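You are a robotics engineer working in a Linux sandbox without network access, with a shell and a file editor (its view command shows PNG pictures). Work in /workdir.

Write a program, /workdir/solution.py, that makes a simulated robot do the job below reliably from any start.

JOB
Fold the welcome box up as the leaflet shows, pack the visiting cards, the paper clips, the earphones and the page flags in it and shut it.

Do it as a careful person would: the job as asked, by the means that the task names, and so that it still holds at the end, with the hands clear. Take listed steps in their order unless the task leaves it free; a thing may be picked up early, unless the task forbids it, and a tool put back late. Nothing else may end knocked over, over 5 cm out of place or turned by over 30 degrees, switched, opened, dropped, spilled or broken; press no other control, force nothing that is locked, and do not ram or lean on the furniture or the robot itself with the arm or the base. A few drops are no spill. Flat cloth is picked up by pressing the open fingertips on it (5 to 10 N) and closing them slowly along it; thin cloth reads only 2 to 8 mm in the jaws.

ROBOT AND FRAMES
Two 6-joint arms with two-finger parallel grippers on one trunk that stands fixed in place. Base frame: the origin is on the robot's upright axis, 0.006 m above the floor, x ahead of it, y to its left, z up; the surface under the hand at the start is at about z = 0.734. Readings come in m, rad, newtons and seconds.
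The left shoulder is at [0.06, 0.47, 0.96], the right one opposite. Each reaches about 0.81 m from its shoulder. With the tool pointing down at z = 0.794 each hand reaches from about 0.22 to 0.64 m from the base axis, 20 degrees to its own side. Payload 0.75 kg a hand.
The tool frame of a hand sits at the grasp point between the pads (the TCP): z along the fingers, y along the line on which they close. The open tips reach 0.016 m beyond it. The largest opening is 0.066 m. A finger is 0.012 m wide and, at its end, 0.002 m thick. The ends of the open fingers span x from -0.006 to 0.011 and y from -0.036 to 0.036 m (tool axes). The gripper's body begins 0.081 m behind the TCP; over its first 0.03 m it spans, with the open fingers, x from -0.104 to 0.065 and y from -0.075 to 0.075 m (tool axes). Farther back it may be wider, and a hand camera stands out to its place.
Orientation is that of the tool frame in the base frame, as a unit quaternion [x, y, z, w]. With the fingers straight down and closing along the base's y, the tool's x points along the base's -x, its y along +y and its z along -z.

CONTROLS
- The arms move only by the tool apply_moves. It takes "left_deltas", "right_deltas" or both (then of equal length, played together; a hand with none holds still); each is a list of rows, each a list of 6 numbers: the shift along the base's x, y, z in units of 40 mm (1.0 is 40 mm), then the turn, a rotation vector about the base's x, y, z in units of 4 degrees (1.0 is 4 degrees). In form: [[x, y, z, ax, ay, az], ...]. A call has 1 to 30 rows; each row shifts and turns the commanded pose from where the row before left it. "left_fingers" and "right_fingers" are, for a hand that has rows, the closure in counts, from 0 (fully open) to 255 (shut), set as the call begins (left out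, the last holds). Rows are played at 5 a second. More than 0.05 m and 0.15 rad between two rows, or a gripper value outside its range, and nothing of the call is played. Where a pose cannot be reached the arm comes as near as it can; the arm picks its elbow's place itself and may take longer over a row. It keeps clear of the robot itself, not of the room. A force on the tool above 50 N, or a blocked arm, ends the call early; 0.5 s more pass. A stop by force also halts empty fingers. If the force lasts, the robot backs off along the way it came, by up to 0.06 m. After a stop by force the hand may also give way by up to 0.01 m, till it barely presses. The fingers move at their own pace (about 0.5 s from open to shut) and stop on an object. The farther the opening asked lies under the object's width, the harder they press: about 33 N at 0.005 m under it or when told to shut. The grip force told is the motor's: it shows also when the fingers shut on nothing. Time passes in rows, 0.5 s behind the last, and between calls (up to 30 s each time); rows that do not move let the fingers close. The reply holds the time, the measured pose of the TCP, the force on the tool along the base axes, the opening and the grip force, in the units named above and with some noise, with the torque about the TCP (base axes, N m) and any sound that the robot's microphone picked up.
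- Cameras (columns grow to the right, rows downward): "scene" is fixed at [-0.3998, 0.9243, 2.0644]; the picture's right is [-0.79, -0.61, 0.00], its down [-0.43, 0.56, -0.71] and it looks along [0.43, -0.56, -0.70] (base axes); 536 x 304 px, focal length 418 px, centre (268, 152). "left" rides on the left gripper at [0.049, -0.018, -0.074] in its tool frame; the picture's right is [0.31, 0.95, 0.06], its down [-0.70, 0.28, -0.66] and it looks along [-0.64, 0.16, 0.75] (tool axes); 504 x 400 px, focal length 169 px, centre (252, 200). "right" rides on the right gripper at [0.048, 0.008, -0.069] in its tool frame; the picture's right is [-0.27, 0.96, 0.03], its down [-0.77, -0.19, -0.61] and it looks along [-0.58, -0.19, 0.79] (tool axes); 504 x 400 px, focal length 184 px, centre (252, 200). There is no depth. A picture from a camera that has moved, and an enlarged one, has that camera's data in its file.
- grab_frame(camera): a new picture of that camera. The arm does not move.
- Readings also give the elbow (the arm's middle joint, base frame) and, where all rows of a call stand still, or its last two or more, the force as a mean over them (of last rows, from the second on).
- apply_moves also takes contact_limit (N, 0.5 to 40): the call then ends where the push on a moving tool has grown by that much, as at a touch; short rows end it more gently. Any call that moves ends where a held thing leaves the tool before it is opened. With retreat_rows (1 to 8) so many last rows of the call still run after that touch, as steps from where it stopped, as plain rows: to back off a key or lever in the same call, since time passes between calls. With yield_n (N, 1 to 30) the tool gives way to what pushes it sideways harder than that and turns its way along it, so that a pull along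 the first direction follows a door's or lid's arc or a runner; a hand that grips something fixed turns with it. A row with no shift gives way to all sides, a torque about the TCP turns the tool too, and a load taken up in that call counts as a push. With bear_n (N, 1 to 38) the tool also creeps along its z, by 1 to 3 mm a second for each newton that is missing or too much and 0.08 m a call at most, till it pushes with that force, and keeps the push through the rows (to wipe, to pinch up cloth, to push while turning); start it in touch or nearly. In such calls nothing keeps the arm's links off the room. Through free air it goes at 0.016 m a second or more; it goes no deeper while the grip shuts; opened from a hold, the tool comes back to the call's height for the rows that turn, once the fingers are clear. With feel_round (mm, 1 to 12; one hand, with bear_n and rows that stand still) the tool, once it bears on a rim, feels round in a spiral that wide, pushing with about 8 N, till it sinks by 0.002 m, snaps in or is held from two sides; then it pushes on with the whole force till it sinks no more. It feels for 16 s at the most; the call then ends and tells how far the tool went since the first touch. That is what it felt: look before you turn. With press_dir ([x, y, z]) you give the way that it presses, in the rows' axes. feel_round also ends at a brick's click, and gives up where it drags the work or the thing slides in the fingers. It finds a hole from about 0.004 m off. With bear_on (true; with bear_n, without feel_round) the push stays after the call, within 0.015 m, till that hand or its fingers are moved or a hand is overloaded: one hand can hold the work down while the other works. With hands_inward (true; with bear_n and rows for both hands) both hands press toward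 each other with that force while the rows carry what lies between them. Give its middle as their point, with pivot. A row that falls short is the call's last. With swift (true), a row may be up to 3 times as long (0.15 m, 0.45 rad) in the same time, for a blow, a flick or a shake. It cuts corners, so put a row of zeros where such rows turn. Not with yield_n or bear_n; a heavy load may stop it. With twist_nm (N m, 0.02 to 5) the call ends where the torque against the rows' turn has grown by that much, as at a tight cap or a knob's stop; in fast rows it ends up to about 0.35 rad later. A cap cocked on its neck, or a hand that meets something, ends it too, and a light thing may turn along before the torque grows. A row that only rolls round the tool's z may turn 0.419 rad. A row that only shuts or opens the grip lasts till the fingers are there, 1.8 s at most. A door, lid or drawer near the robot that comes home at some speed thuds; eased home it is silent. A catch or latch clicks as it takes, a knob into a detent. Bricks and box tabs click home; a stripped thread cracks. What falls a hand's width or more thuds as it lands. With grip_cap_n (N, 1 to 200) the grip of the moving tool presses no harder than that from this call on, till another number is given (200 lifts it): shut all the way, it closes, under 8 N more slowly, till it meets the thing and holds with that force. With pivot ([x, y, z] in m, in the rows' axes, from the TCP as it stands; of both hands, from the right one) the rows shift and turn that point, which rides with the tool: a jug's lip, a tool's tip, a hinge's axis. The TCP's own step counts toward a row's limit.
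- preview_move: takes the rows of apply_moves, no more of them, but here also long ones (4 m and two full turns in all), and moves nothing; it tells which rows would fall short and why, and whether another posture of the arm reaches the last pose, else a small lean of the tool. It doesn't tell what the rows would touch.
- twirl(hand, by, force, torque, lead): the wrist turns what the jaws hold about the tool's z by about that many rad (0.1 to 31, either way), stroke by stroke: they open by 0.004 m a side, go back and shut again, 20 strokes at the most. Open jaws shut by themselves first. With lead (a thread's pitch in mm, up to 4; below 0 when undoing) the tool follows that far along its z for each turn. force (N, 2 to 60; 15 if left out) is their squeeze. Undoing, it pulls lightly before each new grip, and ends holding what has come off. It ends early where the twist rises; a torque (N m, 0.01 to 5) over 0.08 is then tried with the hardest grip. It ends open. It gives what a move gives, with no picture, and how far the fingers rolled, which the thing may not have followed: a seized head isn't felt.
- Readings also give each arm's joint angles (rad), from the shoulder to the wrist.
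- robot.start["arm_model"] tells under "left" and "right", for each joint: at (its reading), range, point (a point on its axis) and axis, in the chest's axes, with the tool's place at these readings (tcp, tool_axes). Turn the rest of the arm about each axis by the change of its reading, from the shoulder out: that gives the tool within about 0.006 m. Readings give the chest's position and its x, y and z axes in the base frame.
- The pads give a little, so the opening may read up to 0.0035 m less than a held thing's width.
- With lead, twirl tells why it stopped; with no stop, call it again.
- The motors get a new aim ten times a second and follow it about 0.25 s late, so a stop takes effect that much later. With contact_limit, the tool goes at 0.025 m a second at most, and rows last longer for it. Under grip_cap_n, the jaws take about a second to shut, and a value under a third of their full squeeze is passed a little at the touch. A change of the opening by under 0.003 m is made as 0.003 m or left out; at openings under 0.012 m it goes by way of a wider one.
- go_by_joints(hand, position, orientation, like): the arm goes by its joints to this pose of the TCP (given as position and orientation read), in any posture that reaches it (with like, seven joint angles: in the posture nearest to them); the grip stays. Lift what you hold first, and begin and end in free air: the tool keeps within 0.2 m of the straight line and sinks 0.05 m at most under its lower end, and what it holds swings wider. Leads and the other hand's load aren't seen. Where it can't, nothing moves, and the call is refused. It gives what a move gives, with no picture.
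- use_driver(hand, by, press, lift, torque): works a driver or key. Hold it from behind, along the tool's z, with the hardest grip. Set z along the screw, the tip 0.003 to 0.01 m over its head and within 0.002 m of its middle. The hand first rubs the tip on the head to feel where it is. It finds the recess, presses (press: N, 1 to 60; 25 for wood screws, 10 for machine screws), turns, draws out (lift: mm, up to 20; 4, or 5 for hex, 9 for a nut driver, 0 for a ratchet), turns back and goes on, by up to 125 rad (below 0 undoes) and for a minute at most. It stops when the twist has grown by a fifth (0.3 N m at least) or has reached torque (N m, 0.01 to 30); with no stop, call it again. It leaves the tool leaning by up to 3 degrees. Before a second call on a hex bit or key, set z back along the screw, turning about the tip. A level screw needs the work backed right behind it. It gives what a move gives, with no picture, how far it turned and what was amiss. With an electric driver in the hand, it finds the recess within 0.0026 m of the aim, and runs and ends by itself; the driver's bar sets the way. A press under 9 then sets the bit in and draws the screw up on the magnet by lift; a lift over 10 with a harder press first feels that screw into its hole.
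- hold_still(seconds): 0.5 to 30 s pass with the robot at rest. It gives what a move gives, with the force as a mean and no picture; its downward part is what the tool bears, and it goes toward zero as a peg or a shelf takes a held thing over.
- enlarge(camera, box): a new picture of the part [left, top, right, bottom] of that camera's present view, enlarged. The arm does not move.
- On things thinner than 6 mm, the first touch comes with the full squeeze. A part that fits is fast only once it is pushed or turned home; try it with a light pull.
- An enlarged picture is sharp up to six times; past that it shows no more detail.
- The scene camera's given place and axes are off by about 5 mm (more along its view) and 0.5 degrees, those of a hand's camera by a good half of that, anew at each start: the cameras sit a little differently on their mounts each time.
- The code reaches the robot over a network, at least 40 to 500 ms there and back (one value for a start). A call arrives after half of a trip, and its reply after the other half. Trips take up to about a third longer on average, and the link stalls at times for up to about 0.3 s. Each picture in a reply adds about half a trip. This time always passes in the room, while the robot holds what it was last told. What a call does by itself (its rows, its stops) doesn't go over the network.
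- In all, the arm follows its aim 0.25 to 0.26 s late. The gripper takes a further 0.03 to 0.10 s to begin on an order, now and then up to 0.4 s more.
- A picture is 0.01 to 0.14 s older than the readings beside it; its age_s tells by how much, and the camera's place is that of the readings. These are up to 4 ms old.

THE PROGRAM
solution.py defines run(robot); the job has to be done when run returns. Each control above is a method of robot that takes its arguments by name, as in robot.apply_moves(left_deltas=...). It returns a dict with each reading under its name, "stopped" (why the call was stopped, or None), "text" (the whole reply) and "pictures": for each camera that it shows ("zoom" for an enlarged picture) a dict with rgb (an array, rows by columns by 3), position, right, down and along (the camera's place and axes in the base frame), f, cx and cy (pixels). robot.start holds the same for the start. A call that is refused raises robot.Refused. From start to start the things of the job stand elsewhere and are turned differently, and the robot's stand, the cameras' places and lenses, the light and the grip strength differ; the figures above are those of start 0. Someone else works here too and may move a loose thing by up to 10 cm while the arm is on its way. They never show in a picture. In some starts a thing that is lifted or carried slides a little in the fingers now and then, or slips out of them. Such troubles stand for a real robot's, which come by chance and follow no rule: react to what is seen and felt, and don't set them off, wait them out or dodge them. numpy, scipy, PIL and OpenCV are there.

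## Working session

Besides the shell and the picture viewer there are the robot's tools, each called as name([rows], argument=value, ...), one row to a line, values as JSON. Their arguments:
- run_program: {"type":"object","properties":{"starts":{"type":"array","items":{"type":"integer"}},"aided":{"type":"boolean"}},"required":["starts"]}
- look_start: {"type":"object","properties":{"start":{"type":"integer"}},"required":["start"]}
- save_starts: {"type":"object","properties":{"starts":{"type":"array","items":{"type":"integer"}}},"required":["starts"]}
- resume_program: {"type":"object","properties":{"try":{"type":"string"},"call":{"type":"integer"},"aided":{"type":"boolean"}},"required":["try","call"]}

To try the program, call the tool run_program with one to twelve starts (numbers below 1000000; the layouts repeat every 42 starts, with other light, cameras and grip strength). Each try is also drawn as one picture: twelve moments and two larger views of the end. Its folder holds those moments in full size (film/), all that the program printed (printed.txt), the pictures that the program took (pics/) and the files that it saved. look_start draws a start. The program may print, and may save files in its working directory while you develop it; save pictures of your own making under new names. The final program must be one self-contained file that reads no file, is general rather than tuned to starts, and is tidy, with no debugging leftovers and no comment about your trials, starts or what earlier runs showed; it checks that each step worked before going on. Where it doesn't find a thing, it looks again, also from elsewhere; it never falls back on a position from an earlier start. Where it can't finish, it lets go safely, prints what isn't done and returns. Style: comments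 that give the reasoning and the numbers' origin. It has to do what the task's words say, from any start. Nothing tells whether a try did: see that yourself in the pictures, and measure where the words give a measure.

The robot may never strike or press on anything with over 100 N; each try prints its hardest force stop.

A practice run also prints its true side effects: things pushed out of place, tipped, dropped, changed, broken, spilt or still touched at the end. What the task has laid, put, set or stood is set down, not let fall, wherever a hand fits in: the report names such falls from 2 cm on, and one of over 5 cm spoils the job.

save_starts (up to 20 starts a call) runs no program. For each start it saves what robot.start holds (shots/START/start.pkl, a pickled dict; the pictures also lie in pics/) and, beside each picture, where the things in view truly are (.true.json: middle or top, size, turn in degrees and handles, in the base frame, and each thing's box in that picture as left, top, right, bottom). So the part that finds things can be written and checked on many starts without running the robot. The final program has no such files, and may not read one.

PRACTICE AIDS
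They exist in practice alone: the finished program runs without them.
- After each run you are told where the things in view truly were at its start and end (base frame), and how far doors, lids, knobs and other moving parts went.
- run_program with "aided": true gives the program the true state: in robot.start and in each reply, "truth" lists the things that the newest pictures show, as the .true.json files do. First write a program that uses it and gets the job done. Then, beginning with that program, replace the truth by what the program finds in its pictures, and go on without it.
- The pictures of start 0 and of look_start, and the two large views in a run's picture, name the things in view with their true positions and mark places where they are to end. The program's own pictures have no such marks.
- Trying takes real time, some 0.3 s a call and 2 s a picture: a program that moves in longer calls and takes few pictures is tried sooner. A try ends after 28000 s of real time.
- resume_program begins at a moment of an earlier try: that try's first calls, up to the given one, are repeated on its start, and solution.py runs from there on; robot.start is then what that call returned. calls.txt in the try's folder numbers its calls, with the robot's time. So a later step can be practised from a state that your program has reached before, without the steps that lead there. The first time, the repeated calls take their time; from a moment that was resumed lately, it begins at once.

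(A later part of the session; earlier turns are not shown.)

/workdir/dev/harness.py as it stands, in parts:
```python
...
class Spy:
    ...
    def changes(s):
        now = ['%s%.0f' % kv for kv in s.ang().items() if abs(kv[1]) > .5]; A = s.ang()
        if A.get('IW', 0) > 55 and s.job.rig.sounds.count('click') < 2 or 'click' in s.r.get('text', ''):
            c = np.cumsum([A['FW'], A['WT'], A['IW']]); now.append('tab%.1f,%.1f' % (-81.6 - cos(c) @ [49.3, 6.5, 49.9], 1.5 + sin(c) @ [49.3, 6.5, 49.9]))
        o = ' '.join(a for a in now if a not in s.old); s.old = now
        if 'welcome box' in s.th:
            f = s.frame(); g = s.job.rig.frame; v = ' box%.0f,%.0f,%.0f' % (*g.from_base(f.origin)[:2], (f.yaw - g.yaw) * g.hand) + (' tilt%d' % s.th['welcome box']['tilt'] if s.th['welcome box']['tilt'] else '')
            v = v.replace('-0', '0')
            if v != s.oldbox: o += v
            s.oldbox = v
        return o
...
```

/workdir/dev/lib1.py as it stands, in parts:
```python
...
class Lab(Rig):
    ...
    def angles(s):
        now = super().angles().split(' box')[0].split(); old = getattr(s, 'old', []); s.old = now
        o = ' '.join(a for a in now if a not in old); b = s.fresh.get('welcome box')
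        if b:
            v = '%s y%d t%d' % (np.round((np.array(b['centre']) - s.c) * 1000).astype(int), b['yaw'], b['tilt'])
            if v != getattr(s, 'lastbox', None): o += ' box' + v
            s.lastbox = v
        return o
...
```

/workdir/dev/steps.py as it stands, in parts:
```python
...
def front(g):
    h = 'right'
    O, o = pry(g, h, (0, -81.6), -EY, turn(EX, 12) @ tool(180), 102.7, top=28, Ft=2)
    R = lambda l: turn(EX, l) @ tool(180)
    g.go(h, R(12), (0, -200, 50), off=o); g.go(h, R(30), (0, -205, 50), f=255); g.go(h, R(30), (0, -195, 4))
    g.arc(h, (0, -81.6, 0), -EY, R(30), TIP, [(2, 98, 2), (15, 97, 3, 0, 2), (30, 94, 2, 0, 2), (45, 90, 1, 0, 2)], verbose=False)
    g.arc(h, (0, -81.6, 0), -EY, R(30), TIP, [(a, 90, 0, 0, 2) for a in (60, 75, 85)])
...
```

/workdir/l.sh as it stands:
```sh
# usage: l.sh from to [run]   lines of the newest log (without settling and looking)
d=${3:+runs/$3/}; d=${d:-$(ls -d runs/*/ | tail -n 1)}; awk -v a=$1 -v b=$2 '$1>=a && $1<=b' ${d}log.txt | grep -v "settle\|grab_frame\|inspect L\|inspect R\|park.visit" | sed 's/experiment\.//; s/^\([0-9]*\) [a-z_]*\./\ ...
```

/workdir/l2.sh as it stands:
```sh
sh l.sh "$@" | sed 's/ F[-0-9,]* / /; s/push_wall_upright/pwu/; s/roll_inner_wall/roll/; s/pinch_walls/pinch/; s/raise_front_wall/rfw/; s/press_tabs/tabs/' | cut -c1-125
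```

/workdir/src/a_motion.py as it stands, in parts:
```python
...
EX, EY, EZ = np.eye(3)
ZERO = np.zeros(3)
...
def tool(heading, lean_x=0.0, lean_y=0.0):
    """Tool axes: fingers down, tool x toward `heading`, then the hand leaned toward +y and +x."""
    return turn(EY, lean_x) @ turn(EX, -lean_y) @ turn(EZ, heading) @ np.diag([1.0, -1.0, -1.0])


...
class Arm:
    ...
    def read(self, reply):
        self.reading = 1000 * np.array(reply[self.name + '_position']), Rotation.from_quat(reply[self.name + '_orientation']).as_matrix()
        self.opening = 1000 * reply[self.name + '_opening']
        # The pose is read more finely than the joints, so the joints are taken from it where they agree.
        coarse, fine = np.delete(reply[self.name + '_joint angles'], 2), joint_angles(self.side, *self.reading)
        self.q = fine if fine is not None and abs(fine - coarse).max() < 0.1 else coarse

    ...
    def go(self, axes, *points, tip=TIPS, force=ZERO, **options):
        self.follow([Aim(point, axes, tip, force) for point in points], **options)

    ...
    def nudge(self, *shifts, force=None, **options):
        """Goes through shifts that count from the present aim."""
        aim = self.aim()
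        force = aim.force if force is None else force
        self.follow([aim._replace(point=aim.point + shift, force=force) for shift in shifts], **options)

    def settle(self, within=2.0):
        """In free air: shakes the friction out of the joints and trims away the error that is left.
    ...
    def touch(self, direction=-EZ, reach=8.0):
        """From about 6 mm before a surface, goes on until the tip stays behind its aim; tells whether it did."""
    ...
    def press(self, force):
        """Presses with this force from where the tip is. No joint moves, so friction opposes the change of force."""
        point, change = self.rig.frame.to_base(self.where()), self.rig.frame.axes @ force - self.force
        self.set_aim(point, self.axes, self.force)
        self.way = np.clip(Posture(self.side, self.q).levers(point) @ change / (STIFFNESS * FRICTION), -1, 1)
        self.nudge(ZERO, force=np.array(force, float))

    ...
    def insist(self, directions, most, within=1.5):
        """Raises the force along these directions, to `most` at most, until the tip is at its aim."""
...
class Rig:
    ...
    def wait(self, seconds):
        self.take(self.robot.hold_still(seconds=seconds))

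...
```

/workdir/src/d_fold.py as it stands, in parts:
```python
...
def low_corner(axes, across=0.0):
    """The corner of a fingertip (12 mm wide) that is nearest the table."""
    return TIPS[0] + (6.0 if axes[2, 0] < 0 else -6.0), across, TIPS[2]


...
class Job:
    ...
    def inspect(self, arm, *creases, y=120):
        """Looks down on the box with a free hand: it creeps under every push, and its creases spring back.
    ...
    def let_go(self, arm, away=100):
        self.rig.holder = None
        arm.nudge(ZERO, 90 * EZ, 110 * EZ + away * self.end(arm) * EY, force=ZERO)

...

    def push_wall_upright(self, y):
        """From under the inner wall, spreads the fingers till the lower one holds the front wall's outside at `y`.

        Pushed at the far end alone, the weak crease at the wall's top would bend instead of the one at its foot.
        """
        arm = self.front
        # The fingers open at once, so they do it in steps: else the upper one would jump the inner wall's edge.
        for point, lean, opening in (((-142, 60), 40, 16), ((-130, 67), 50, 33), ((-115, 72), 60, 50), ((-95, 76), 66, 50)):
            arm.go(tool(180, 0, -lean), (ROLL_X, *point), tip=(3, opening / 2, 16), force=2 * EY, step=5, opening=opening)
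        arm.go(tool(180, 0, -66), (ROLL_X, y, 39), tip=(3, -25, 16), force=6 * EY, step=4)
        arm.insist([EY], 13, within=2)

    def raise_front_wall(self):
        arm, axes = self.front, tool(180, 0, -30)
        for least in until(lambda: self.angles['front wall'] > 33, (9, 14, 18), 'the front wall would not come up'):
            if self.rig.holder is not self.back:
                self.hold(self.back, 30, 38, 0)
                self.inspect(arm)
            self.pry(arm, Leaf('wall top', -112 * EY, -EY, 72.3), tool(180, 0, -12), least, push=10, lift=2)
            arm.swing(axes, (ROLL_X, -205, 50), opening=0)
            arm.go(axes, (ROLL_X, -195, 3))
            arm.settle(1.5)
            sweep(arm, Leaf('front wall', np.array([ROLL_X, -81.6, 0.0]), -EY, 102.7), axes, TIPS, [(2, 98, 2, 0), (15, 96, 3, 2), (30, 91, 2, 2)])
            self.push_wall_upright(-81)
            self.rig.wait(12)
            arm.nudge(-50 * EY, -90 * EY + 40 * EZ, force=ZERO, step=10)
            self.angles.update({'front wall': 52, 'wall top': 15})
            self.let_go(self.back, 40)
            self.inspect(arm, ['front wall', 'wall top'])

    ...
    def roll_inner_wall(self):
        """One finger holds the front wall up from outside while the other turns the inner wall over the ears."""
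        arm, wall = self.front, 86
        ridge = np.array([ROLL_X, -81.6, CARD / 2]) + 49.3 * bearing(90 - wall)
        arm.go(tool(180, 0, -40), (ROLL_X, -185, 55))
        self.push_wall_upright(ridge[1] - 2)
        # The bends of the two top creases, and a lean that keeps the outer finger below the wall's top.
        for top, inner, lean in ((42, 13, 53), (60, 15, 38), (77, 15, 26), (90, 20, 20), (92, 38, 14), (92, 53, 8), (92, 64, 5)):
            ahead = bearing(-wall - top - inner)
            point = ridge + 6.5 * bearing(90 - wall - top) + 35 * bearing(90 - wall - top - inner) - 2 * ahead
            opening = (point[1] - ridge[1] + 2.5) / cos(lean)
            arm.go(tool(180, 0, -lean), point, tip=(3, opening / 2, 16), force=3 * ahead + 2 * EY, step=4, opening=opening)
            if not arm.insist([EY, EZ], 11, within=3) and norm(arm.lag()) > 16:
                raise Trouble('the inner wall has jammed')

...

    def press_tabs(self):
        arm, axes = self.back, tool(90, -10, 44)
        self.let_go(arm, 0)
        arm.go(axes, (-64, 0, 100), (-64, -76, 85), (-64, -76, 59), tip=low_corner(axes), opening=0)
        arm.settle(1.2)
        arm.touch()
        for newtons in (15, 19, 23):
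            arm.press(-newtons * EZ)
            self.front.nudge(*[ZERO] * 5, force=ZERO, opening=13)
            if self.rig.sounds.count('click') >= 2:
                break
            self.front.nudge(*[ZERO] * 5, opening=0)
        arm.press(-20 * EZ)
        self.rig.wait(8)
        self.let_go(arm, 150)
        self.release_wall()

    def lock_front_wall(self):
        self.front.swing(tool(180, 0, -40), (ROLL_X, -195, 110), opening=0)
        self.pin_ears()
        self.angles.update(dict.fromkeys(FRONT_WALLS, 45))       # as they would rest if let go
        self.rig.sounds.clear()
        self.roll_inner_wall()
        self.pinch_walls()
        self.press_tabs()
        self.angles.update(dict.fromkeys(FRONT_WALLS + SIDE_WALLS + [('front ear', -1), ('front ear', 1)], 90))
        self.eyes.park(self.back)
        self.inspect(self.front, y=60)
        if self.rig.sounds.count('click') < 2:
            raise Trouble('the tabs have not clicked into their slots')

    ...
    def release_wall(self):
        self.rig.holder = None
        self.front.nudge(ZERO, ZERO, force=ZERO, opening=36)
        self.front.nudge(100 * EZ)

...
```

resume_program(try="064_start2", call=267, aided=true)

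```text
start 2: the program ran to its end; ended at 769 s after 81 calls; force stops 0; side effects: none; picture: runs/066_start2/film.png
truly, at the start (base frame, m): welcome box middle [0.438, -0.068, 0.74], turned 163.0 degrees; visiting cards middle [0.3, -0.51, 0.749], turned -170.0 degrees; welcome box inside top [0.437, -0.069, 0.741], turned 163.0 degrees; paper clips middle [0.506, -0.385, 0.748], turned 129.0 degrees; earphones middle [0.575, 0.241, 0.749], turned -27.0 degrees; page flags middle [0.601, 0.379, 0.747], turned -44.0 degrees; welcome box right front ear middle [0.364, 0.068, 0.74], turned to -0.0 degrees (shut 90.0, open 0.0); welcome box right side middle [0.332, -0.034, 0.74], turned to 0.0 degrees (shut 90.0, open 0.0); welcome box lid middle [0.376, -0.265, 0.74], turned to 0.0 degrees (shut 90.0, open 0.0); welcome box left lid wing middle [0.471, -0.299, 0.74], turned to 0.0 degrees (shut 90.0, open 0.0); welcome box front wall middle [0.47, 0.034, 0.74], turned to -0.0 degrees (shut 90.0, open 0.0); welcome box wall top middle [0.478, 0.06, 0.74], turned to -0.0 degrees (shut 90.0, open 0.0); welcome box back wall middle [0.406, -0.169, 0.74], turned to -0.0 degrees (shut 90.0, open 0.0); welcome box inner wall middle [0.486, 0.087, 0.74], turned to 0.0 degrees (shut 90.0, open 0.0); welcome box left back ear middle [0.512, -0.202, 0.74], turned to 0.0 degrees (shut 90.0, open 0.0); welcome box lid flap middle [0.347, -0.357, 0.74], turned to 0.0 degrees (shut 90.0, open 0.0)
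truly, at the end (base frame, m): welcome box middle [0.406, -0.001, 0.74], turned 178.0 degrees; visiting cards middle [0.3, -0.51, 0.749], turned -170.0 degrees; welcome box inside top [0.406, -0.003, 0.741], turned 178.0 degrees; paper clips middle [0.592, -0.434, 0.748], turned -91.0 degrees; earphones middle [0.575, 0.241, 0.749], turned -27.0 degrees; page flags middle [0.601, 0.379, 0.747], turned -44.0 degrees; welcome box wall top middle [0.409, 0.077, 0.789], turned to 90.0 degrees (shut 90.0, open 0.0); welcome box inner wall middle [0.409, 0.073, 0.765], turned to 89.2 degrees (shut 90.0, open 0.0); welcome box front wall middle [0.409, 0.081, 0.765], turned to 89.4 degrees (shut 90.0, open 0.0); welcome box left side middle [0.493, -0.004, 0.765], turned to 89.3 degrees (shut 90.0, open 0.0); welcome box right side middle [0.32, 0.001, 0.765], turned to 89.3 degrees (shut 90.0, open 0.0); welcome box left back ear middle [0.464, -0.089, 0.765], turned to 73.8 degrees (shut 90.0, open 0.0); welcome box right back ear middle [0.344, -0.085, 0.765], turned to 74.6 degrees (shut 90.0, open 0.0); welcome box back wall middle [0.403, -0.107, 0.74], turned to -0.0 degrees (shut 90.0, open 0.0); welcome box lid flap middle [0.397, -0.305, 0.74], turned to 0.0 degrees (shut 90.0, open 0.0); welcome box lid middle [0.4, -0.208, 0.74], turned to 0.0 degrees (shut 90.0, open 0.0)
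truly, parts that move: welcome box right front ear turns from 90 (shut) to 0 (open) degrees: -0 at the start, -7.2 to 129.7 on the way, 89.6 at the end; welcome box right side turns from 90 (shut) to 0 (open) degrees: 0 at the start, 0 to 132.6 on the way, 89.3 at the end; welcome box lid turns from 90 (shut) to 0 (open) degrees: 0 at the start, 0 to 0 on the way, 0 at the end; welcome box left lid wing turns from 90 (shut) to 0 (open) degrees: 0 at the start, 0 to 0 on the way, 0 at the end; welcome box front wall turns from 90 (shut) to 0 (open) degrees: -0 at the start, -0 to 93.2 on the way, 89.4 at the end; welcome box wall top turns from 90 (shut) to 0 (open) degrees: -0 at the start, -0 to 97.5 on the way, 90 at the end; welcome box back wall turns from 90 (shut) to 0 (open) degrees: -0 at the start, -0.1 to 0.4 on the way, -0 at the end; welcome box inner wall turns from 90 (shut) to 0 (open) degrees: 0 at the start, 0 to 112.5 on the way, 89.2 at the end
```

resume_program(try="064_start5", call=308, aided=true)

```text
start 5: the program ran to its end; ended at 824 s after 77 calls; force stops 0; side effects: none; picture: runs/067_start5/film.png
truly, at the start (base frame, m): welcome box middle [0.331, -0.079, 0.738], turned 9.0 degrees; visiting cards middle [0.397, 0.296, 0.746], turned -75.0 degrees; welcome box inside top [0.331, -0.078, 0.739], turned 9.0 degrees; paper clips middle [0.385, 0.443, 0.746], turned 97.0 degrees; earphones middle [0.391, -0.354, 0.748], turned -80.0 degrees; page flags middle [0.495, -0.264, 0.746], turned 5.0 degrees; welcome box right lid wing middle [0.397, 0.145, 0.738], turned to 0.0 degrees (shut 90.0, open 0.0); welcome box lid middle [0.298, 0.125, 0.738], turned to 0.0 degrees (shut 90.0, open 0.0); welcome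 box lid flap middle [0.283, 0.221, 0.738], turned to 0.0 degrees (shut 90.0, open 0.0); welcome box right back ear middle [0.424, 0.043, 0.738], turned to 0.0 degrees (shut 90.0, open 0.0); welcome box front wall middle [0.348, -0.184, 0.738], turned to -0.0 degrees (shut 90.0, open 0.0); welcome box back wall middle [0.314, 0.026, 0.738], turned to -0.0 degrees (shut 90.0, open 0.0); welcome box wall top middle [0.352, -0.212, 0.738], turned to -0.0 degrees (shut 90.0, open 0.0); welcome box left side middle [0.221, -0.097, 0.738], turned to -0.0 degrees (shut 90.0, open 0.0); welcome box left front ear middle [0.238, -0.203, 0.738], turned to -0.0 degrees (shut 90.0, open 0.0); welcome box inner wall middle [0.357, -0.239, 0.738], turned to 0.0 degrees (shut 90.0, open 0.0)
truly, at the end (base frame, m): welcome box middle [0.401, 0.0, 0.738], turned 0.0 degrees; visiting cards middle [0.556, 0.368, 0.746], turned 179.0 degrees; welcome box inside top [0.401, 0.001, 0.739], turned 0.0 degrees; paper clips middle [0.385, 0.443, 0.746], turned 97.0 degrees; earphones middle [0.392, -0.358, 0.748], turned -80.0 degrees; page flags middle [0.491, -0.351, 0.746], turned 90.0 degrees; welcome box wall top middle [0.401, -0.079, 0.787], turned to 85.0 degrees (shut 90.0, open 0.0); welcome box inner wall middle [0.401, -0.075, 0.763], turned to 94.1 degrees (shut 90.0, open 0.0); welcome box right front ear middle [0.459, -0.079, 0.763], turned to 89.6 degrees (shut 90.0, open 0.0); welcome box front wall middle [0.401, -0.082, 0.763], turned to 89.4 degrees (shut 90.0, open 0.0); welcome box right side middle [0.488, -0.001, 0.763], turned to 89.0 degrees (shut 90.0, open 0.0); welcome box left side middle [0.314, 0.0, 0.763], turned to 89.0 degrees (shut 90.0, open 0.0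); welcome box right back ear middle [0.462, 0.083, 0.763], turned to 78.2 degrees (shut 90.0, open 0.0); welcome box left back ear middle [0.342, 0.084, 0.763], turned to 78.5 degrees (shut 90.0, open 0.0); welcome box back wall middle [0.402, 0.106, 0.738], turned to 0.0 degrees (shut 90.0, open 0.0); welcome box lid flap middle [0.403, 0.303, 0.738], turned to 0.0 degrees (shut 90.0, open 0.0)
truly, parts that move: welcome box right lid wing turns from 90 (shut) to 0 (open) degrees: 0 at the start, 0 to 0 on the way, 0 at the end; welcome box lid turns from 90 (shut) to 0 (open) degrees: 0 at the start, 0 to 0 on the way, 0 at the end; welcome box lid flap turns from 90 (shut) to 0 (open) degrees: 0 at the start, 0 to 0 on the way, 0 at the end; welcome box right back ear turns from 90 (shut) to 0 (open) degrees: 0 at the start, -0.5 to 131.7 on the way, 78.2 at the end; welcome box front wall turns from 90 (shut) to 0 (open) degrees: -0 at the start, -0 to 94.4 on the way, 89.4 at the end; welcome box back wall turns from 90 (shut) to 0 (open) degrees: -0 at the start, -0.7 to 0.6 on the way, 0 at the end; welcome box wall top turns from 90 (shut) to 0 (open) degrees: -0 at the start, -0 to 85 on the way, 85 at the end; welcome box left side turns from 90 (shut) to 0 (open) degrees: -0 at the start, -0 to 131.3 on the way, 89 at the end
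```

```bash
cd /workdir && sed -i "s/if A.get('IW', 0) > 55 and s.job.rig.sounds.count('click') < 2 or 'click' in s.r.get('text', ''):/if A.get('IW', 0) > 55 and (s.job.rig.sounds.count('click') < 2 or 'click' in s.r.get('text', '')):/" dev/harness.py; sh l2.sh 270 350 066_start2 | grep -v "pwu\|pin_ears\|rfw" | tail -n 42; echo; sh l2.sh 310 390 067_start5 | grep -v "pwu\|pin_ears\|rfw" | tail -n 38
```

```text
284 lock_front_wall L 39,-198,111.9 e1,-3,2 w0.0 box0,4,0 
295 press R 1,77,38.5 e0,0,-1 f0,-2,-27 LS86 RS90 LF84 RF87 LB84 RB87 
296 roll L 37,-187,55.8 e-1,-2,1 RF88 
302 insist L 33,-84,40.5 e-5,4,1 f0,3,0 box2,3,0 
303 insist L 36,-84,40.9 e-2,3,2 f0,0,0 LS87 
304 insist L 42,-90,40.3 e4,-3,1 f0,-3,0 LF89 FW87 WT24 IW7 
305 insist L 42,-90,40.3 e4,-3,1 f0,0,0 RF89 
306 insist L 41,-86,40.8 e3,1,2 f0,3,0 RF90 FW88 
307 roll L 40,-55,81.2 e2,0,2 f0,4,-2 w53.8 LF90 FW90 WT34 IW11 
308 roll L 40,-46,70.6 e2,1,3 f0,3,-3 w51.1 LF91 FW91 WT48 IW16 
309 insist L 40,-46,70.3 e2,1,3 f0,4,-5 
310 roll L 40,-42,59.0 e2,2,3 f0,2,-3 w48.4 LF93 FW90 WT64 
311 insist L 40,-41,58.1 e2,2,2 f0,2,-5 LF94 WT66 
312 insist L 39,-42,56.9 e1,2,1 f0,1,-6 LF93 WT68 
313 roll L 39,-43,48.2 e1,2,5 f0,1,-3 w45.6 RS91 LF94 LB82 RB86 FW89 WT79 IW19 box2,2,0 
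314 insist L 39,-42,45.5 e1,2,2 f0,2,-6 LS88 IW22 
315 roll L 39,-46,39.4 e1,3,7 f0,0,-2 w40.6 LF92 LB81 WT82 IW30 
316 insist L 39,-47,36.4 e1,2,4 f0,1,-5 LS89 RS92 LF91 LB80 RB85 FW88 WT88 
317 insist L 39,-48,34.5 e1,1,3 f0,1,-8 WT90 IW32 
318 roll L 38,-53,28.0 e0,2,3 f0,0,-2 w33.1 LS90 RS90 LF90 LB79 RB86 WT96 IW38 box1,2,0 STOP stopped in row 3 (left hand): th
319 roll L 39,-53,27.6 e1,2,3 f0,0,-2 w33.1 LS91 RS92 LB76 RB80 WT97 IW37 box2,2,0 
320 insist L 39,-53,27.0 e1,2,2 f0,-1,-4 IW38 
321 roll L 39,-61,22.0 e1,-1,1 f0,-1,-1 w27.7 FW89 IW55 
322 pinch L 38,-74,14.2 e0,-1,-6 f0,0,-10 w23.0 LS92 LB75 RB79 WT98 IW61 tab-57.2,3.9 
323 pinch L 38,-74,12.0 e0,-1,-0 f0,0,-13 w23.8 
324 pinch L 38,-73,10.3 e0,0,0 f0,0,-16 w24.2 
325 pinch L 38,-73,9.5 e0,0,1 f0,0,-19 w24.2 
326 tilt L 38,-73,8.9 e0,1,-1 f0,0,-3 WT97 IW62 tab-57.3,3.9 
327 tilt L 39,-80,9.2 e1,-4,0 f0,0,-3 w8.6 FW90 WT69 IW111 tab-75.6,3.2 
328 tilt L 39,-80,9.1 e1,-2,-0 f0,0,-3 WT67 IW112 tab-75.5,3.4 
329 pinch L 39,-80,9.0 e0,0,-0 f0,0,-8 WT70 IW110 tab-75.6,3.1 
330 let_go R 0,78,146.6 e-1,0,-3 LB74 RB75 box2,3,0 
331 tabs R -62,-71,52.2 e2,5,-7 w0.0 
336 touch R -68,-76,52.5 e-4,0,3 tab-75.7,3.1 
337 press R -69,-73,49.1 e-1,4,-3 f0,0,-15 tab-75.6,3.1 
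338 tabs L 39,-78,3.0 e0,0,-6 w13.3 LS89 RS89 WT87 IW92 tab-74.3,1.3 box3,3,0 click click
339 press R -69,-70,45.8 e0,2,-1 f0,0,-20 WT89 IW90 
340 tabs WT90 IW89 box2,3,0 
341 let_go R -72,79,159.0 e-3,1,2 FW89 
342 release_wall L 39,-78,2.9 e0,0,-6 w36.3 
343 release_wall L 38,-80,107.6 e-1,-1,-2 
348 TRACK True err 1,4,0.4 at 407,3,-1 t768

326 MEASURE FW=54/54 WT=30/27
327 lock_front_wall R 37,-196,109.3 e-1,-1,-1 w0.0 box-5,-2,0 
337 press L 2,76,38.7 e0,1,-0 f0,-2,-27 LS90 RS90 RB88 FW37 
338 roll R 37,-185,54.6 e-1,0,-0 
344 insist R 34,-83,39.3 e-4,4,0 f0,3,0 
345 insist R 34,-83,38.4 e-4,4,-1 
346 insist R 39,-88,37.8 e1,-1,-1 f0,-3,0 FW87 WT30 
347 roll R 38,-55,77.5 e0,0,-2 f0,4,-2 w54.0 FW90 WT41 IW6 
348 roll R 38,-47,65.5 e0,1,-2 f0,3,-3 w51.5 WT58 IW11 
349 roll R 38,-44,55.8 e0,0,-0 f0,2,-3 w48.3 WT69 IW16 
350 roll R 38,-43,46.2 e0,1,3 f0,1,-3 w45.2 WT71 IW31 
351 roll R 38,-46,37.8 e0,3,6 f0,0,-2 w39.5 WT70 IW46 
352 insist R 38,-47,34.2 e0,2,2 f0,1,-5 LB90 IW52 
353 insist R 37,-49,28.8 e-1,0,-3 f0,0,-7 WT71 IW61 tab-38.5,19.2 
354 insist R 37,-49,28.0 e-1,0,-4 f0,-1,-4 WT72 tab-38.9,18.6 
355 insist R 37,-49,27.9 e-1,0,-4 f0,-2,-1 WT73 tab-39.0,18.5 
356 insist R 37,-49,27.8 e-1,0,-4 f0,-4,2 tab-39.0,18.4 
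357 insist R 37,-49,28.1 e-1,0,-4 f0,-5,4 IW60 tab-38.9,18.7 
358 roll R 37,-53,27.2 e-1,2,2 f0,0,-2 w33.0 WT74 IW65 tab-42.4,15.2 
359 insist R 37,-53,25.1 e-1,2,0 f0,-1,-3 WT75 IW66 tab-43.8,13.8 
360 roll R 37,-57,22.0 e-1,3,1 f0,-1,-1 w26.5 WT76 IW73 tab-50.2,9.2 
361 insist R 37,-58,21.4 e-1,2,0 f0,-2,-1 WT77 IW74 tab-51.6,8.4 
362 pinch R 33,-74,8.0 e-5,-1,-11 f0,0,-10 w23.0 WT79 IW86 tab-62.2,4.0 
363 tilt R 33,-73,4.7 e-5,1,-3 f0,0,-3 IW85 tab-61.8,4.0 
364 tilt R 33,-75,4.6 e-5,1,-0 f0,0,-3 w17.3 WT74 IW96 tab-66.8,3.6 
365 tilt R 33,-79,5.0 e-5,-1,-0 f0,0,-3 WT70 IW110 tab-75.6,3.2 
366 pinch R 33,-79,5.1 e0,0,0 f0,0,-8 tab-75.6,3.1 
367 let_go L 1,76,147.5 e-1,-1,-2 LB78 RB78 box-5,-1,0 
368 tabs L -68,-72,53.3 e-4,4,-6 w0.0 
373 touch L -64,-76,53.0 e0,0,3 WT71 IW109 BW-1 tab-75.6,3.0 
374 press L -64,-75,53.0 e0,1,-0 f0,0,-15 WT72 IW108 tab-75.6,2.9 
375 tabs R 32,-78,2.7 e-1,0,-2 w13.5 LS89 RS89 WT81 IW98 tab-74.3,1.9 click click
376 press L -64,-74,51.9 e0,0,-0 f0,0,-20 WT82 
377 tabs WT84 IW95 
378 let_go L -62,76,163.8 e2,0,2 FW89 WT85 IW94 
379 release_wall R 31,-79,2.7 e-2,-1,-2 w36.5 
380 release_wall R 33,-79,103.0 e-1,-1,-2 
385 TRACK True err 5,1,0.4 at 406,1,-0 t824
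```

```bash
cd /workdir && python3 - <<'EOF'
s=open('src/d_fold.py').read()
a=s.index("    def press_tabs(self):"); b=s.index("    def lock_front_wall(self):")
s=s[:a]+'''    def press_tabs(self):
        """The back hand presses on the wall's top while the front hand eases its pinch."""
        arm, axes = self.back, tool(90, -10, 44)
        self.let_go(arm, 0)
        arm.go(axes, (-64, 0, 110), (-64, -79, 95), (-64, -79, 70), tip=low_corner(axes), opening=0)
        arm.settle(1.2)
        arm.nudge(-11 * EZ, step=4)
        arm.touch()
        # The pinch takes the tabs half a mm past their slots. They spring back into them, if not at once,
        # then when the push, and with it their friction on the base, is eased.
        for opening, forces in ((13, (3, 18)), (13, (3, 22)), (16, (0, 25))):
            arm.press(-14 * EZ)
            self.front.nudge(*[ZERO] * 5, force=ZERO, opening=opening)
            for newtons in forces:
                if self.rig.sounds.count('click') < 2:
                    arm.press(-newtons * EZ)
            if self.rig.sounds.count('click') >= 2:
                break
            arm.press(-3 * EZ)
            self.front.nudge(*[ZERO] * 5, opening=0)
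        arm.press(-20 * EZ)
        self.rig.wait(8)
        self.let_go(arm, 150)
        self.release_wall()

'''+s[b:]
s=s.replace("def push_wall_upright(self, y):","def push_wall_upright(self, y, push):").replace("force=6 * EY, step=4)\n        arm.insist([EY], 13, within=2)","force=push * EY, step=4)\n        arm.insist([EY], 13, within=2.5)")
s=s.replace("self.push_wall_upright(-81)","self.push_wall_upright(-81, 6)").replace("self.push_wall_upright(ridge[1] - 2)","self.push_wall_upright(ridge[1] - 1, 3)")
s=s.replace("""self.angles.update({'front wall': 52, 'wall top': 15})""","""self.angles.update({'front wall': 52, 'wall top': 23, 'inner wall': 5})""").replace("self.inspect(arm, ['front wall', 'wall top'])","self.inspect(arm, 'front wall')")
open('src/d_fold.py','w').write(s)
EOF
cat src/e_pack.py; sh l2.sh 60 130 064_start0 | head -50
```

```text
# ======================================================================== packing

# The hand as boxes in tool axes, from the pictures: the fingers' middle, their rail and the two cameras.
BULK = np.array([[(-20, -20, -35), (23, 20, -25)], [(-18, -75, -98), (20, 75, -72)],
                 [(38, -30, -105), (72, 30, -65)], [(-112, -23, -135), (-36, 23, -95)]])
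# The hand may lean about the line on which its jaws close: the pack stays level.
GRIPS = [tool(heading, lean) for heading in (0, 180) for lean in range(-24, 25, 6)]
PADS, PAD_HEIGHT = (2.0, 0.0, 10.0), 12 * EZ      # the fingertips end 6 mm over the table
# The packs lie in one layer, in two rows. The jaws close across the rows, and at the height of the rim a
# finger is 20 mm thick: that sets how near the back and the front wall a pack's face can be put.
ROWS = ('visiting cards', 'page flags'), ('earphones', 'paper clips')
ROW_FACES = {1: 56.0, -1: -52.0}
# A pack's place: on the far (+1) or near `side` of the x where its row's packs meet, at the back (+1) or front `end`.
Slot = namedtuple('Slot', 'name seam side end')


def discomfort(arm, frame, axes, obstacles):
    """How badly a grip at `frame` suits an arm; from about 1 on, a joint is at its end or the hand touches something."""
    axes = frame.axes @ axes
    tcp = frame.to_base(PAD_HEIGHT) - axes @ PADS
    # The robot's platform ends at x = 185, 80 mm over the table. The leaflet slopes back from x = 570 or
    # farther, and no pack lies more than 50 mm behind its foot.
    x, y, z = frame.origin
    room = [(185, 80), *[(max(570, x - 50) + 0.73 * up, up) for up in (90, 120, 150)]]
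    points = (np.vstack([obstacles, [(ahead, y + aside, z + up) for ahead, up in room for aside in range(-120, 121, 20)]]) - tcp) @ axes
    gap = np.maximum(BULK[:, None, 0] - points, points - BULK[:, None, 1]).max(2).min()
    return strain(arm.side, tcp + 40 * EZ, axes) + (max(20 - gap, 0) / 25) ** 3 + axes[2, 0] ** 2


class Packer:
    def __init__(self, rig, eyes):
        self.rig, self.eyes, self.views, self.guesses = rig, eyes, [], {}
        self.slots, self.missing = [], set(PACKS)

    def survey(self, names, across=350):
        """Looks over the table on both sides, and lists for each pack where it may be, the likeliest place first."""
        self.views = []
        for arm in self.rig.arms:
            for ahead in (140, 40, -60):
                self.eyes.visit(arm, (180, -8 * (ahead > 0), 0.1 * (350 - across)), (ahead, across, 250))
                self.views.append(self.eyes.view(arm))
            self.eyes.park(arm)
        for name in names:
            seen = [find_pack(view, name, Frame([view.place[0] + 110, across * view.arm.side, self.rig.frame.origin[2]]), (170, 260, 90), 15000)
                    for view in self.views]
            self.guesses[name] = sorted([pack for pack in seen if pack.score > 0.3], key=lambda pack: -pack.score)

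    def plan(self, pack, goals):
        """The arm, the grip and the goal (either way round) that suit best, after their discomfort."""
        box = self.rig.frame.to_base(folded(self.eyes.angles, RIM_MARKS)[0, ::3])
        options = []
        for arm in self.rig.arms:
            for axes in GRIPS:
                taking = discomfort(arm, pack.frame, axes, box)
                options += [(taking + discomfort(arm, goal, axes, box), arm, axes, goal)
                            for either in goals if taking < 4 for goal in (either, either.moved(0, 0, 180))]
        return min(options, key=lambda option: option[0], default=(99.0, None, None, None))

    def take(self, name, goals):
        """Picks a pack up; gives the arm, its grip and the goal that it has chosen."""
        sweeps = [350, 120, 420]
        for _ in range(12):
            if not self.guesses[name]:
                if not sweeps:
                    break
                self.survey([name], sweeps.pop(0))
                continue
            guess = self.guesses[name].pop(0)
            cost, arm, axes, goal = self.plan(guess, goals)
            if cost > 4:
                continue
            for other in self.rig.arms:
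                if other is not arm and abs(other.tcp[1]) < 300:
                    self.eyes.park(other)
            # The pack may have been moved meanwhile, so the last look is taken from just above it.
            arm.swing(axes, PAD_HEIGHT - 150 * axes[:, 2], PADS, guess.frame, WIDE)
            arm.swing(axes, PAD_HEIGHT - 85 * axes[:, 2], PADS, guess.frame)
            view = self.eyes.view(arm)
            pack = find_pack(view, name, guess.frame, (20, 20, 20), 1000)
            if pack.score < 0.45:
                pack = find_pack(view, name, guess.frame, (130, 130, 90), 12000)
            elif self.grasp(arm, pack, axes):
                self.guesses[name] = [pack]
                return arm, axes, goal
            if pack.score > 0.35:
                self.guesses[name].insert(0, pack)
            arm.nudge(65 * EZ)
        raise Trouble('the %s could not be picked up' % name)

    def grasp(self, arm, pack, axes):
        arm.go(axes, PAD_HEIGHT + 28 * EZ, tip=PADS, frame=pack.frame, opening=pack.size[1] + 16)
        arm.settle(1.2)
        arm.nudge(-28 * EZ, step=5)
        if arm.lag()[2] > -6:       # else a finger stands on the pack
            arm.nudge(*[ZERO] * 6, opening=0, grip_cap_n=12)
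            if abs(arm.opening - pack.size[1]) < 6:
                return True
        arm.nudge(ZERO, ZERO, ZERO, 80 * EZ, opening=WIDE, grip_cap_n=200)
        return False

    def move(self, name, goals, way=None):
        """Carries a pack to one of some goals and sets it down. A pack that slips out is fetched again.

        `way` gives the pack's path through free air and then its way down, as places of its foot,
        each with the hand's lean toward its own side.
        """
        for _ in range(5):
            arm, axes, goal = self.take(name, goals)
            pack = self.guesses[name][0]
            paths = way(arm, pack) if way else ([(goal.origin + 42 * EZ, 0)], [(goal.origin - 2 * EZ, 0)])
            over, down = ([Aim(foot + PAD_HEIGHT, turn(EX, -lean * arm.side) @ goal.axes @ axes, PADS) for foot, lean in path] for path in paths)

            def held():
                return arm.opening > pack.size[1] - 8

            arm.nudge(42 * EZ, step=10)
            if held():
                arm.nudge((paths[0][0][0][2] - pack.frame.origin[2] - 42) * EZ)
            if not held():
                arm.nudge(max(120 - arm.where()[2], 0) * EZ, opening=WIDE, grip_cap_n=200)
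                continue
            arm.swing(over[0].axes, over[0].point, PADS, Frame())
            arm.follow(over, 15, frame=Frame())
            if held():
                arm.settle(1.2)
                arm.follow(down, 4, frame=Frame())
            arrived = held()
            arm.nudge(ZERO, ZERO, ZERO, opening=max(arm.opening, pack.size[1]) + 4, grip_cap_n=200)
            if arrived:
                arm.nudge(25 * EZ, step=5)
            arm.follow(over[::-1], 20, frame=Frame())
            arm.nudge(max(120 - arm.where()[2], 0) * EZ)
            self.eyes.park(arm)
            if arrived:
                self.guesses[name] = [pack._replace(frame=goal)]
                return
        raise Trouble('the %s kept slipping out of the fingers' % name)

    def clear(self, zones):
        """Sets aside every pack that lies in one of these convex zones of the table."""
        def gap(frame, size):
            corners = frame.to_base([(x, y, 0) * size / 2 for x in (-1, 0, 1) for y in (-1, 0, 1)])
            return -max(cv2.pointPolygonTest(zone, corner[:2], True) for zone in zones for corner in corners)

        for _ in range(8):
            self.survey(PACKS)
            in_the_way = [found[0] for found in self.guesses.values() if found and gap(found[0].frame, found[0].size) < 25]
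            if not in_the_way:
                return
            pack = in_the_way[0]
            side, masks = np.sign(pack.frame.origin[1]), [view.table() for view in self.views]
            # Bare table under the pack and under the open fingers beside it.
            patch = np.array([(x, y, 0) for x in np.linspace(-0.5, 0.5, 15) for y in np.linspace(-0.5, 0.5, 15)]) * (pack.size + [30, 40, 0])
            spots = []
            for spot in (Frame([x, side * y, pack.frame.origin[2]], yaw) for x in range(340, 621, 20) for y in range(290, 431, 20) for yaw in (0, 90)):
                bare = np.max([sample(mask, view.pixels(spot.to_base(patch))[None]) for view, mask in zip(self.views, masks)], axis=0).mean()
                spots.append((20 * (1 - bare) + max(40 - gap(spot, pack.size), 0) / 8 + norm(spot.origin - pack.frame.origin) / 1000, spot))
            spots.sort(key=lambda spot: spot[0])
            self.move(pack.name, [spot for cost, spot in spots[:8] if cost < spots[0][0] + 0.3])

    def place_in(self, slot, size):
        """The middle of a pack's foot in its slot, in the box's frame."""
        return np.array([slot.seam + slot.side * (size[0] / 2 + 1.5), ROW_FACES[slot.end] - slot.end * size[1] / 2, CARD])

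    def goal_in(self, slot, size):
        return Frame(self.rig.frame.to_base(self.place_in(slot, size)), self.rig.frame.yaw)

    def arrange(self):
        """Gives each pack its slot, the back row first, in the arrangement that suits the arms best."""
        self.survey(PACKS)
        for name in PACKS:
            for across in until(lambda: self.guesses[name], (420, 250, 120), 'the %s are not to be seen' % name):
                self.survey([name], across)
        packs, options = {name: found[0] for name, found in self.guesses.items()}, []
        for rows, *sides in product((ROWS, ROWS[::-1]), (1, -1), (1, -1)):
            slots = []
            for (long, short), side, end in zip(rows, sides, (1, -1)):
                seam = side * (packs[short].size[0] - packs[long].size[0]) / 2
                slots += [Slot(long, seam, side, end), Slot(short, seam, -side, end)]
            options.append((sum(self.plan(packs[slot.name], [self.goal_in(slot, packs[slot.name].size)])[0] for slot in slots), slots))
        return min(options)[1]

    def put_in(self, slot):
        box = self.rig.frame

        def way(arm, pack):
            x, y, floor = self.place_in(slot, pack.size)
            wide = x + 5 * slot.side        # it comes down clear of its neighbour
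            if slot.end > 0:
                down = [(wide, y - 15, 62), (wide, y - 5, 10), (x, y, floor + 3), (x, y, floor - 2)]
            else:
                # The finger's sloping back slides down the front wall while the other one eases the back row away.
                down = [(wide, y - 9, 62), (wide, y - 8, 24), (wide, y - 3, 12), (x, y, floor + 3), (x, y, floor - 2)]
            over = [((wide, down[0][1] - 20, 100), 5)]
            if arm.side == box.hand:
                # The back hand comes over the lid; so high up, it reaches far enough only with a lean.
                top = folded(self.eyes.angles, RIM_MARKS)[0, :, 2].max() + 30
                over = [((wide, 260, top), 0), ((wide, 60, top), 22), ((wide, -15, top - 40), 20), ((wide, min(down[0][1], 0), 110), 6)]
            return [(box.to_base(foot), lean) for foot, lean in over + [(down[0], 0)]], [(box.to_base(foot), 0) for foot in down]

        self.move(slot.name, [self.goal_in(slot, PACKS[slot.name])], way)

    def take_stock(self, views):
        """Notes which packs are not seen in the box."""
        self.missing = set()
        for slot in self.slots:
            found = [find_pack(view, slot.name, self.goal_in(slot, PACKS[slot.name]), (25, 25, 25), 1000) for view in views]
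            print(slot.name, [(round(pack.score, 2), self.rig.frame.from_base(pack.frame.origin)[:2].round()) for pack in found])
            if max(pack.score for pack in found) < 0.3:
                self.missing.add(slot.name)
62 take L 118,419,160.2 e-1,-1,-2 w66.0 
63 take L 116,419,93.1 e-3,-1,-4 
65 take L 116,419,159.7 e-3,-1,-2 
66 take L 118,419,162.9 e-1,-1,1 w66.0 
67 take L 117,418,94.3 e-2,-1,-3 
69 take L 118,418,157.9 e-1,-1,-4 
70 visit L 129,495,248.6 e0,1,-1 w66.0 
72 visit L 28,478,249.0 e-3,0,-1 w66.0 
74 visit L -70,461,246.9 e-2,1,-3 w66.0 
77 visit R 242,-197,248.0 e-4,-2,-2 w66.0 
79 visit R 147,-212,248.9 e-1,0,-1 w66.0 
81 visit R 48,-230,248.4 e-2,0,-2 w66.0 
84 take L 118,419,161.1 e-1,-1,-1 w66.0 
85 take L 117,418,96.1 e-2,-1,-1 
87 take L 118,417,162.2 e-1,-2,0 
88 take L 120,420,163.9 e1,-1,2 w66.0 
89 take L 115,420,95.3 e-4,0,-2 
91 take L 118,422,160.4 e-1,2,-2 
92 visit L 167,267,248.1 e-1,-1,-2 w66.0 
94 visit L 69,250,247.4 e0,-1,-3 w66.0 
96 visit L -31,238,246.8 e-2,4,-3 w66.0 
99 visit R 204,36,250.4 e-4,5,0 w66.0 
101 visit R 106,17,246.3 e-3,3,-4 w66.0 
103 visit R 9,-2,249.0 e-2,0,-1 w66.0 
106 take L 118,421,159.8 e-1,0,-2 w66.0 
107 take L 118,421,94.2 e-1,0,-3 
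109 take L 119,421,159.4 e0,0,-3 
110 visit L 120,563,251.6 e3,0,2 w66.0 
112 visit L 18,547,248.9 e-1,0,-1 w66.0 
114 visit L -80,531,249.4 e0,1,-1 w66.0 
117 visit R 258,-262,246.2 e0,2,-4 w66.0 
119 visit R 160,-279,246.2 e0,2,-4 w66.0 
121 visit R 61,-300,248.1 e0,-2,-2 w66.0 
124 stand_clear L -34,517,219.2 e1,0,-1 w66.0 
125 stand_clear L -34,517,219.2 e1,0,-1 
127 stand_clear R 100,-274,217.3 e2,0,0 w66.0 
128 stand_clear R 100,-274,217.3 e2,0,0 
```

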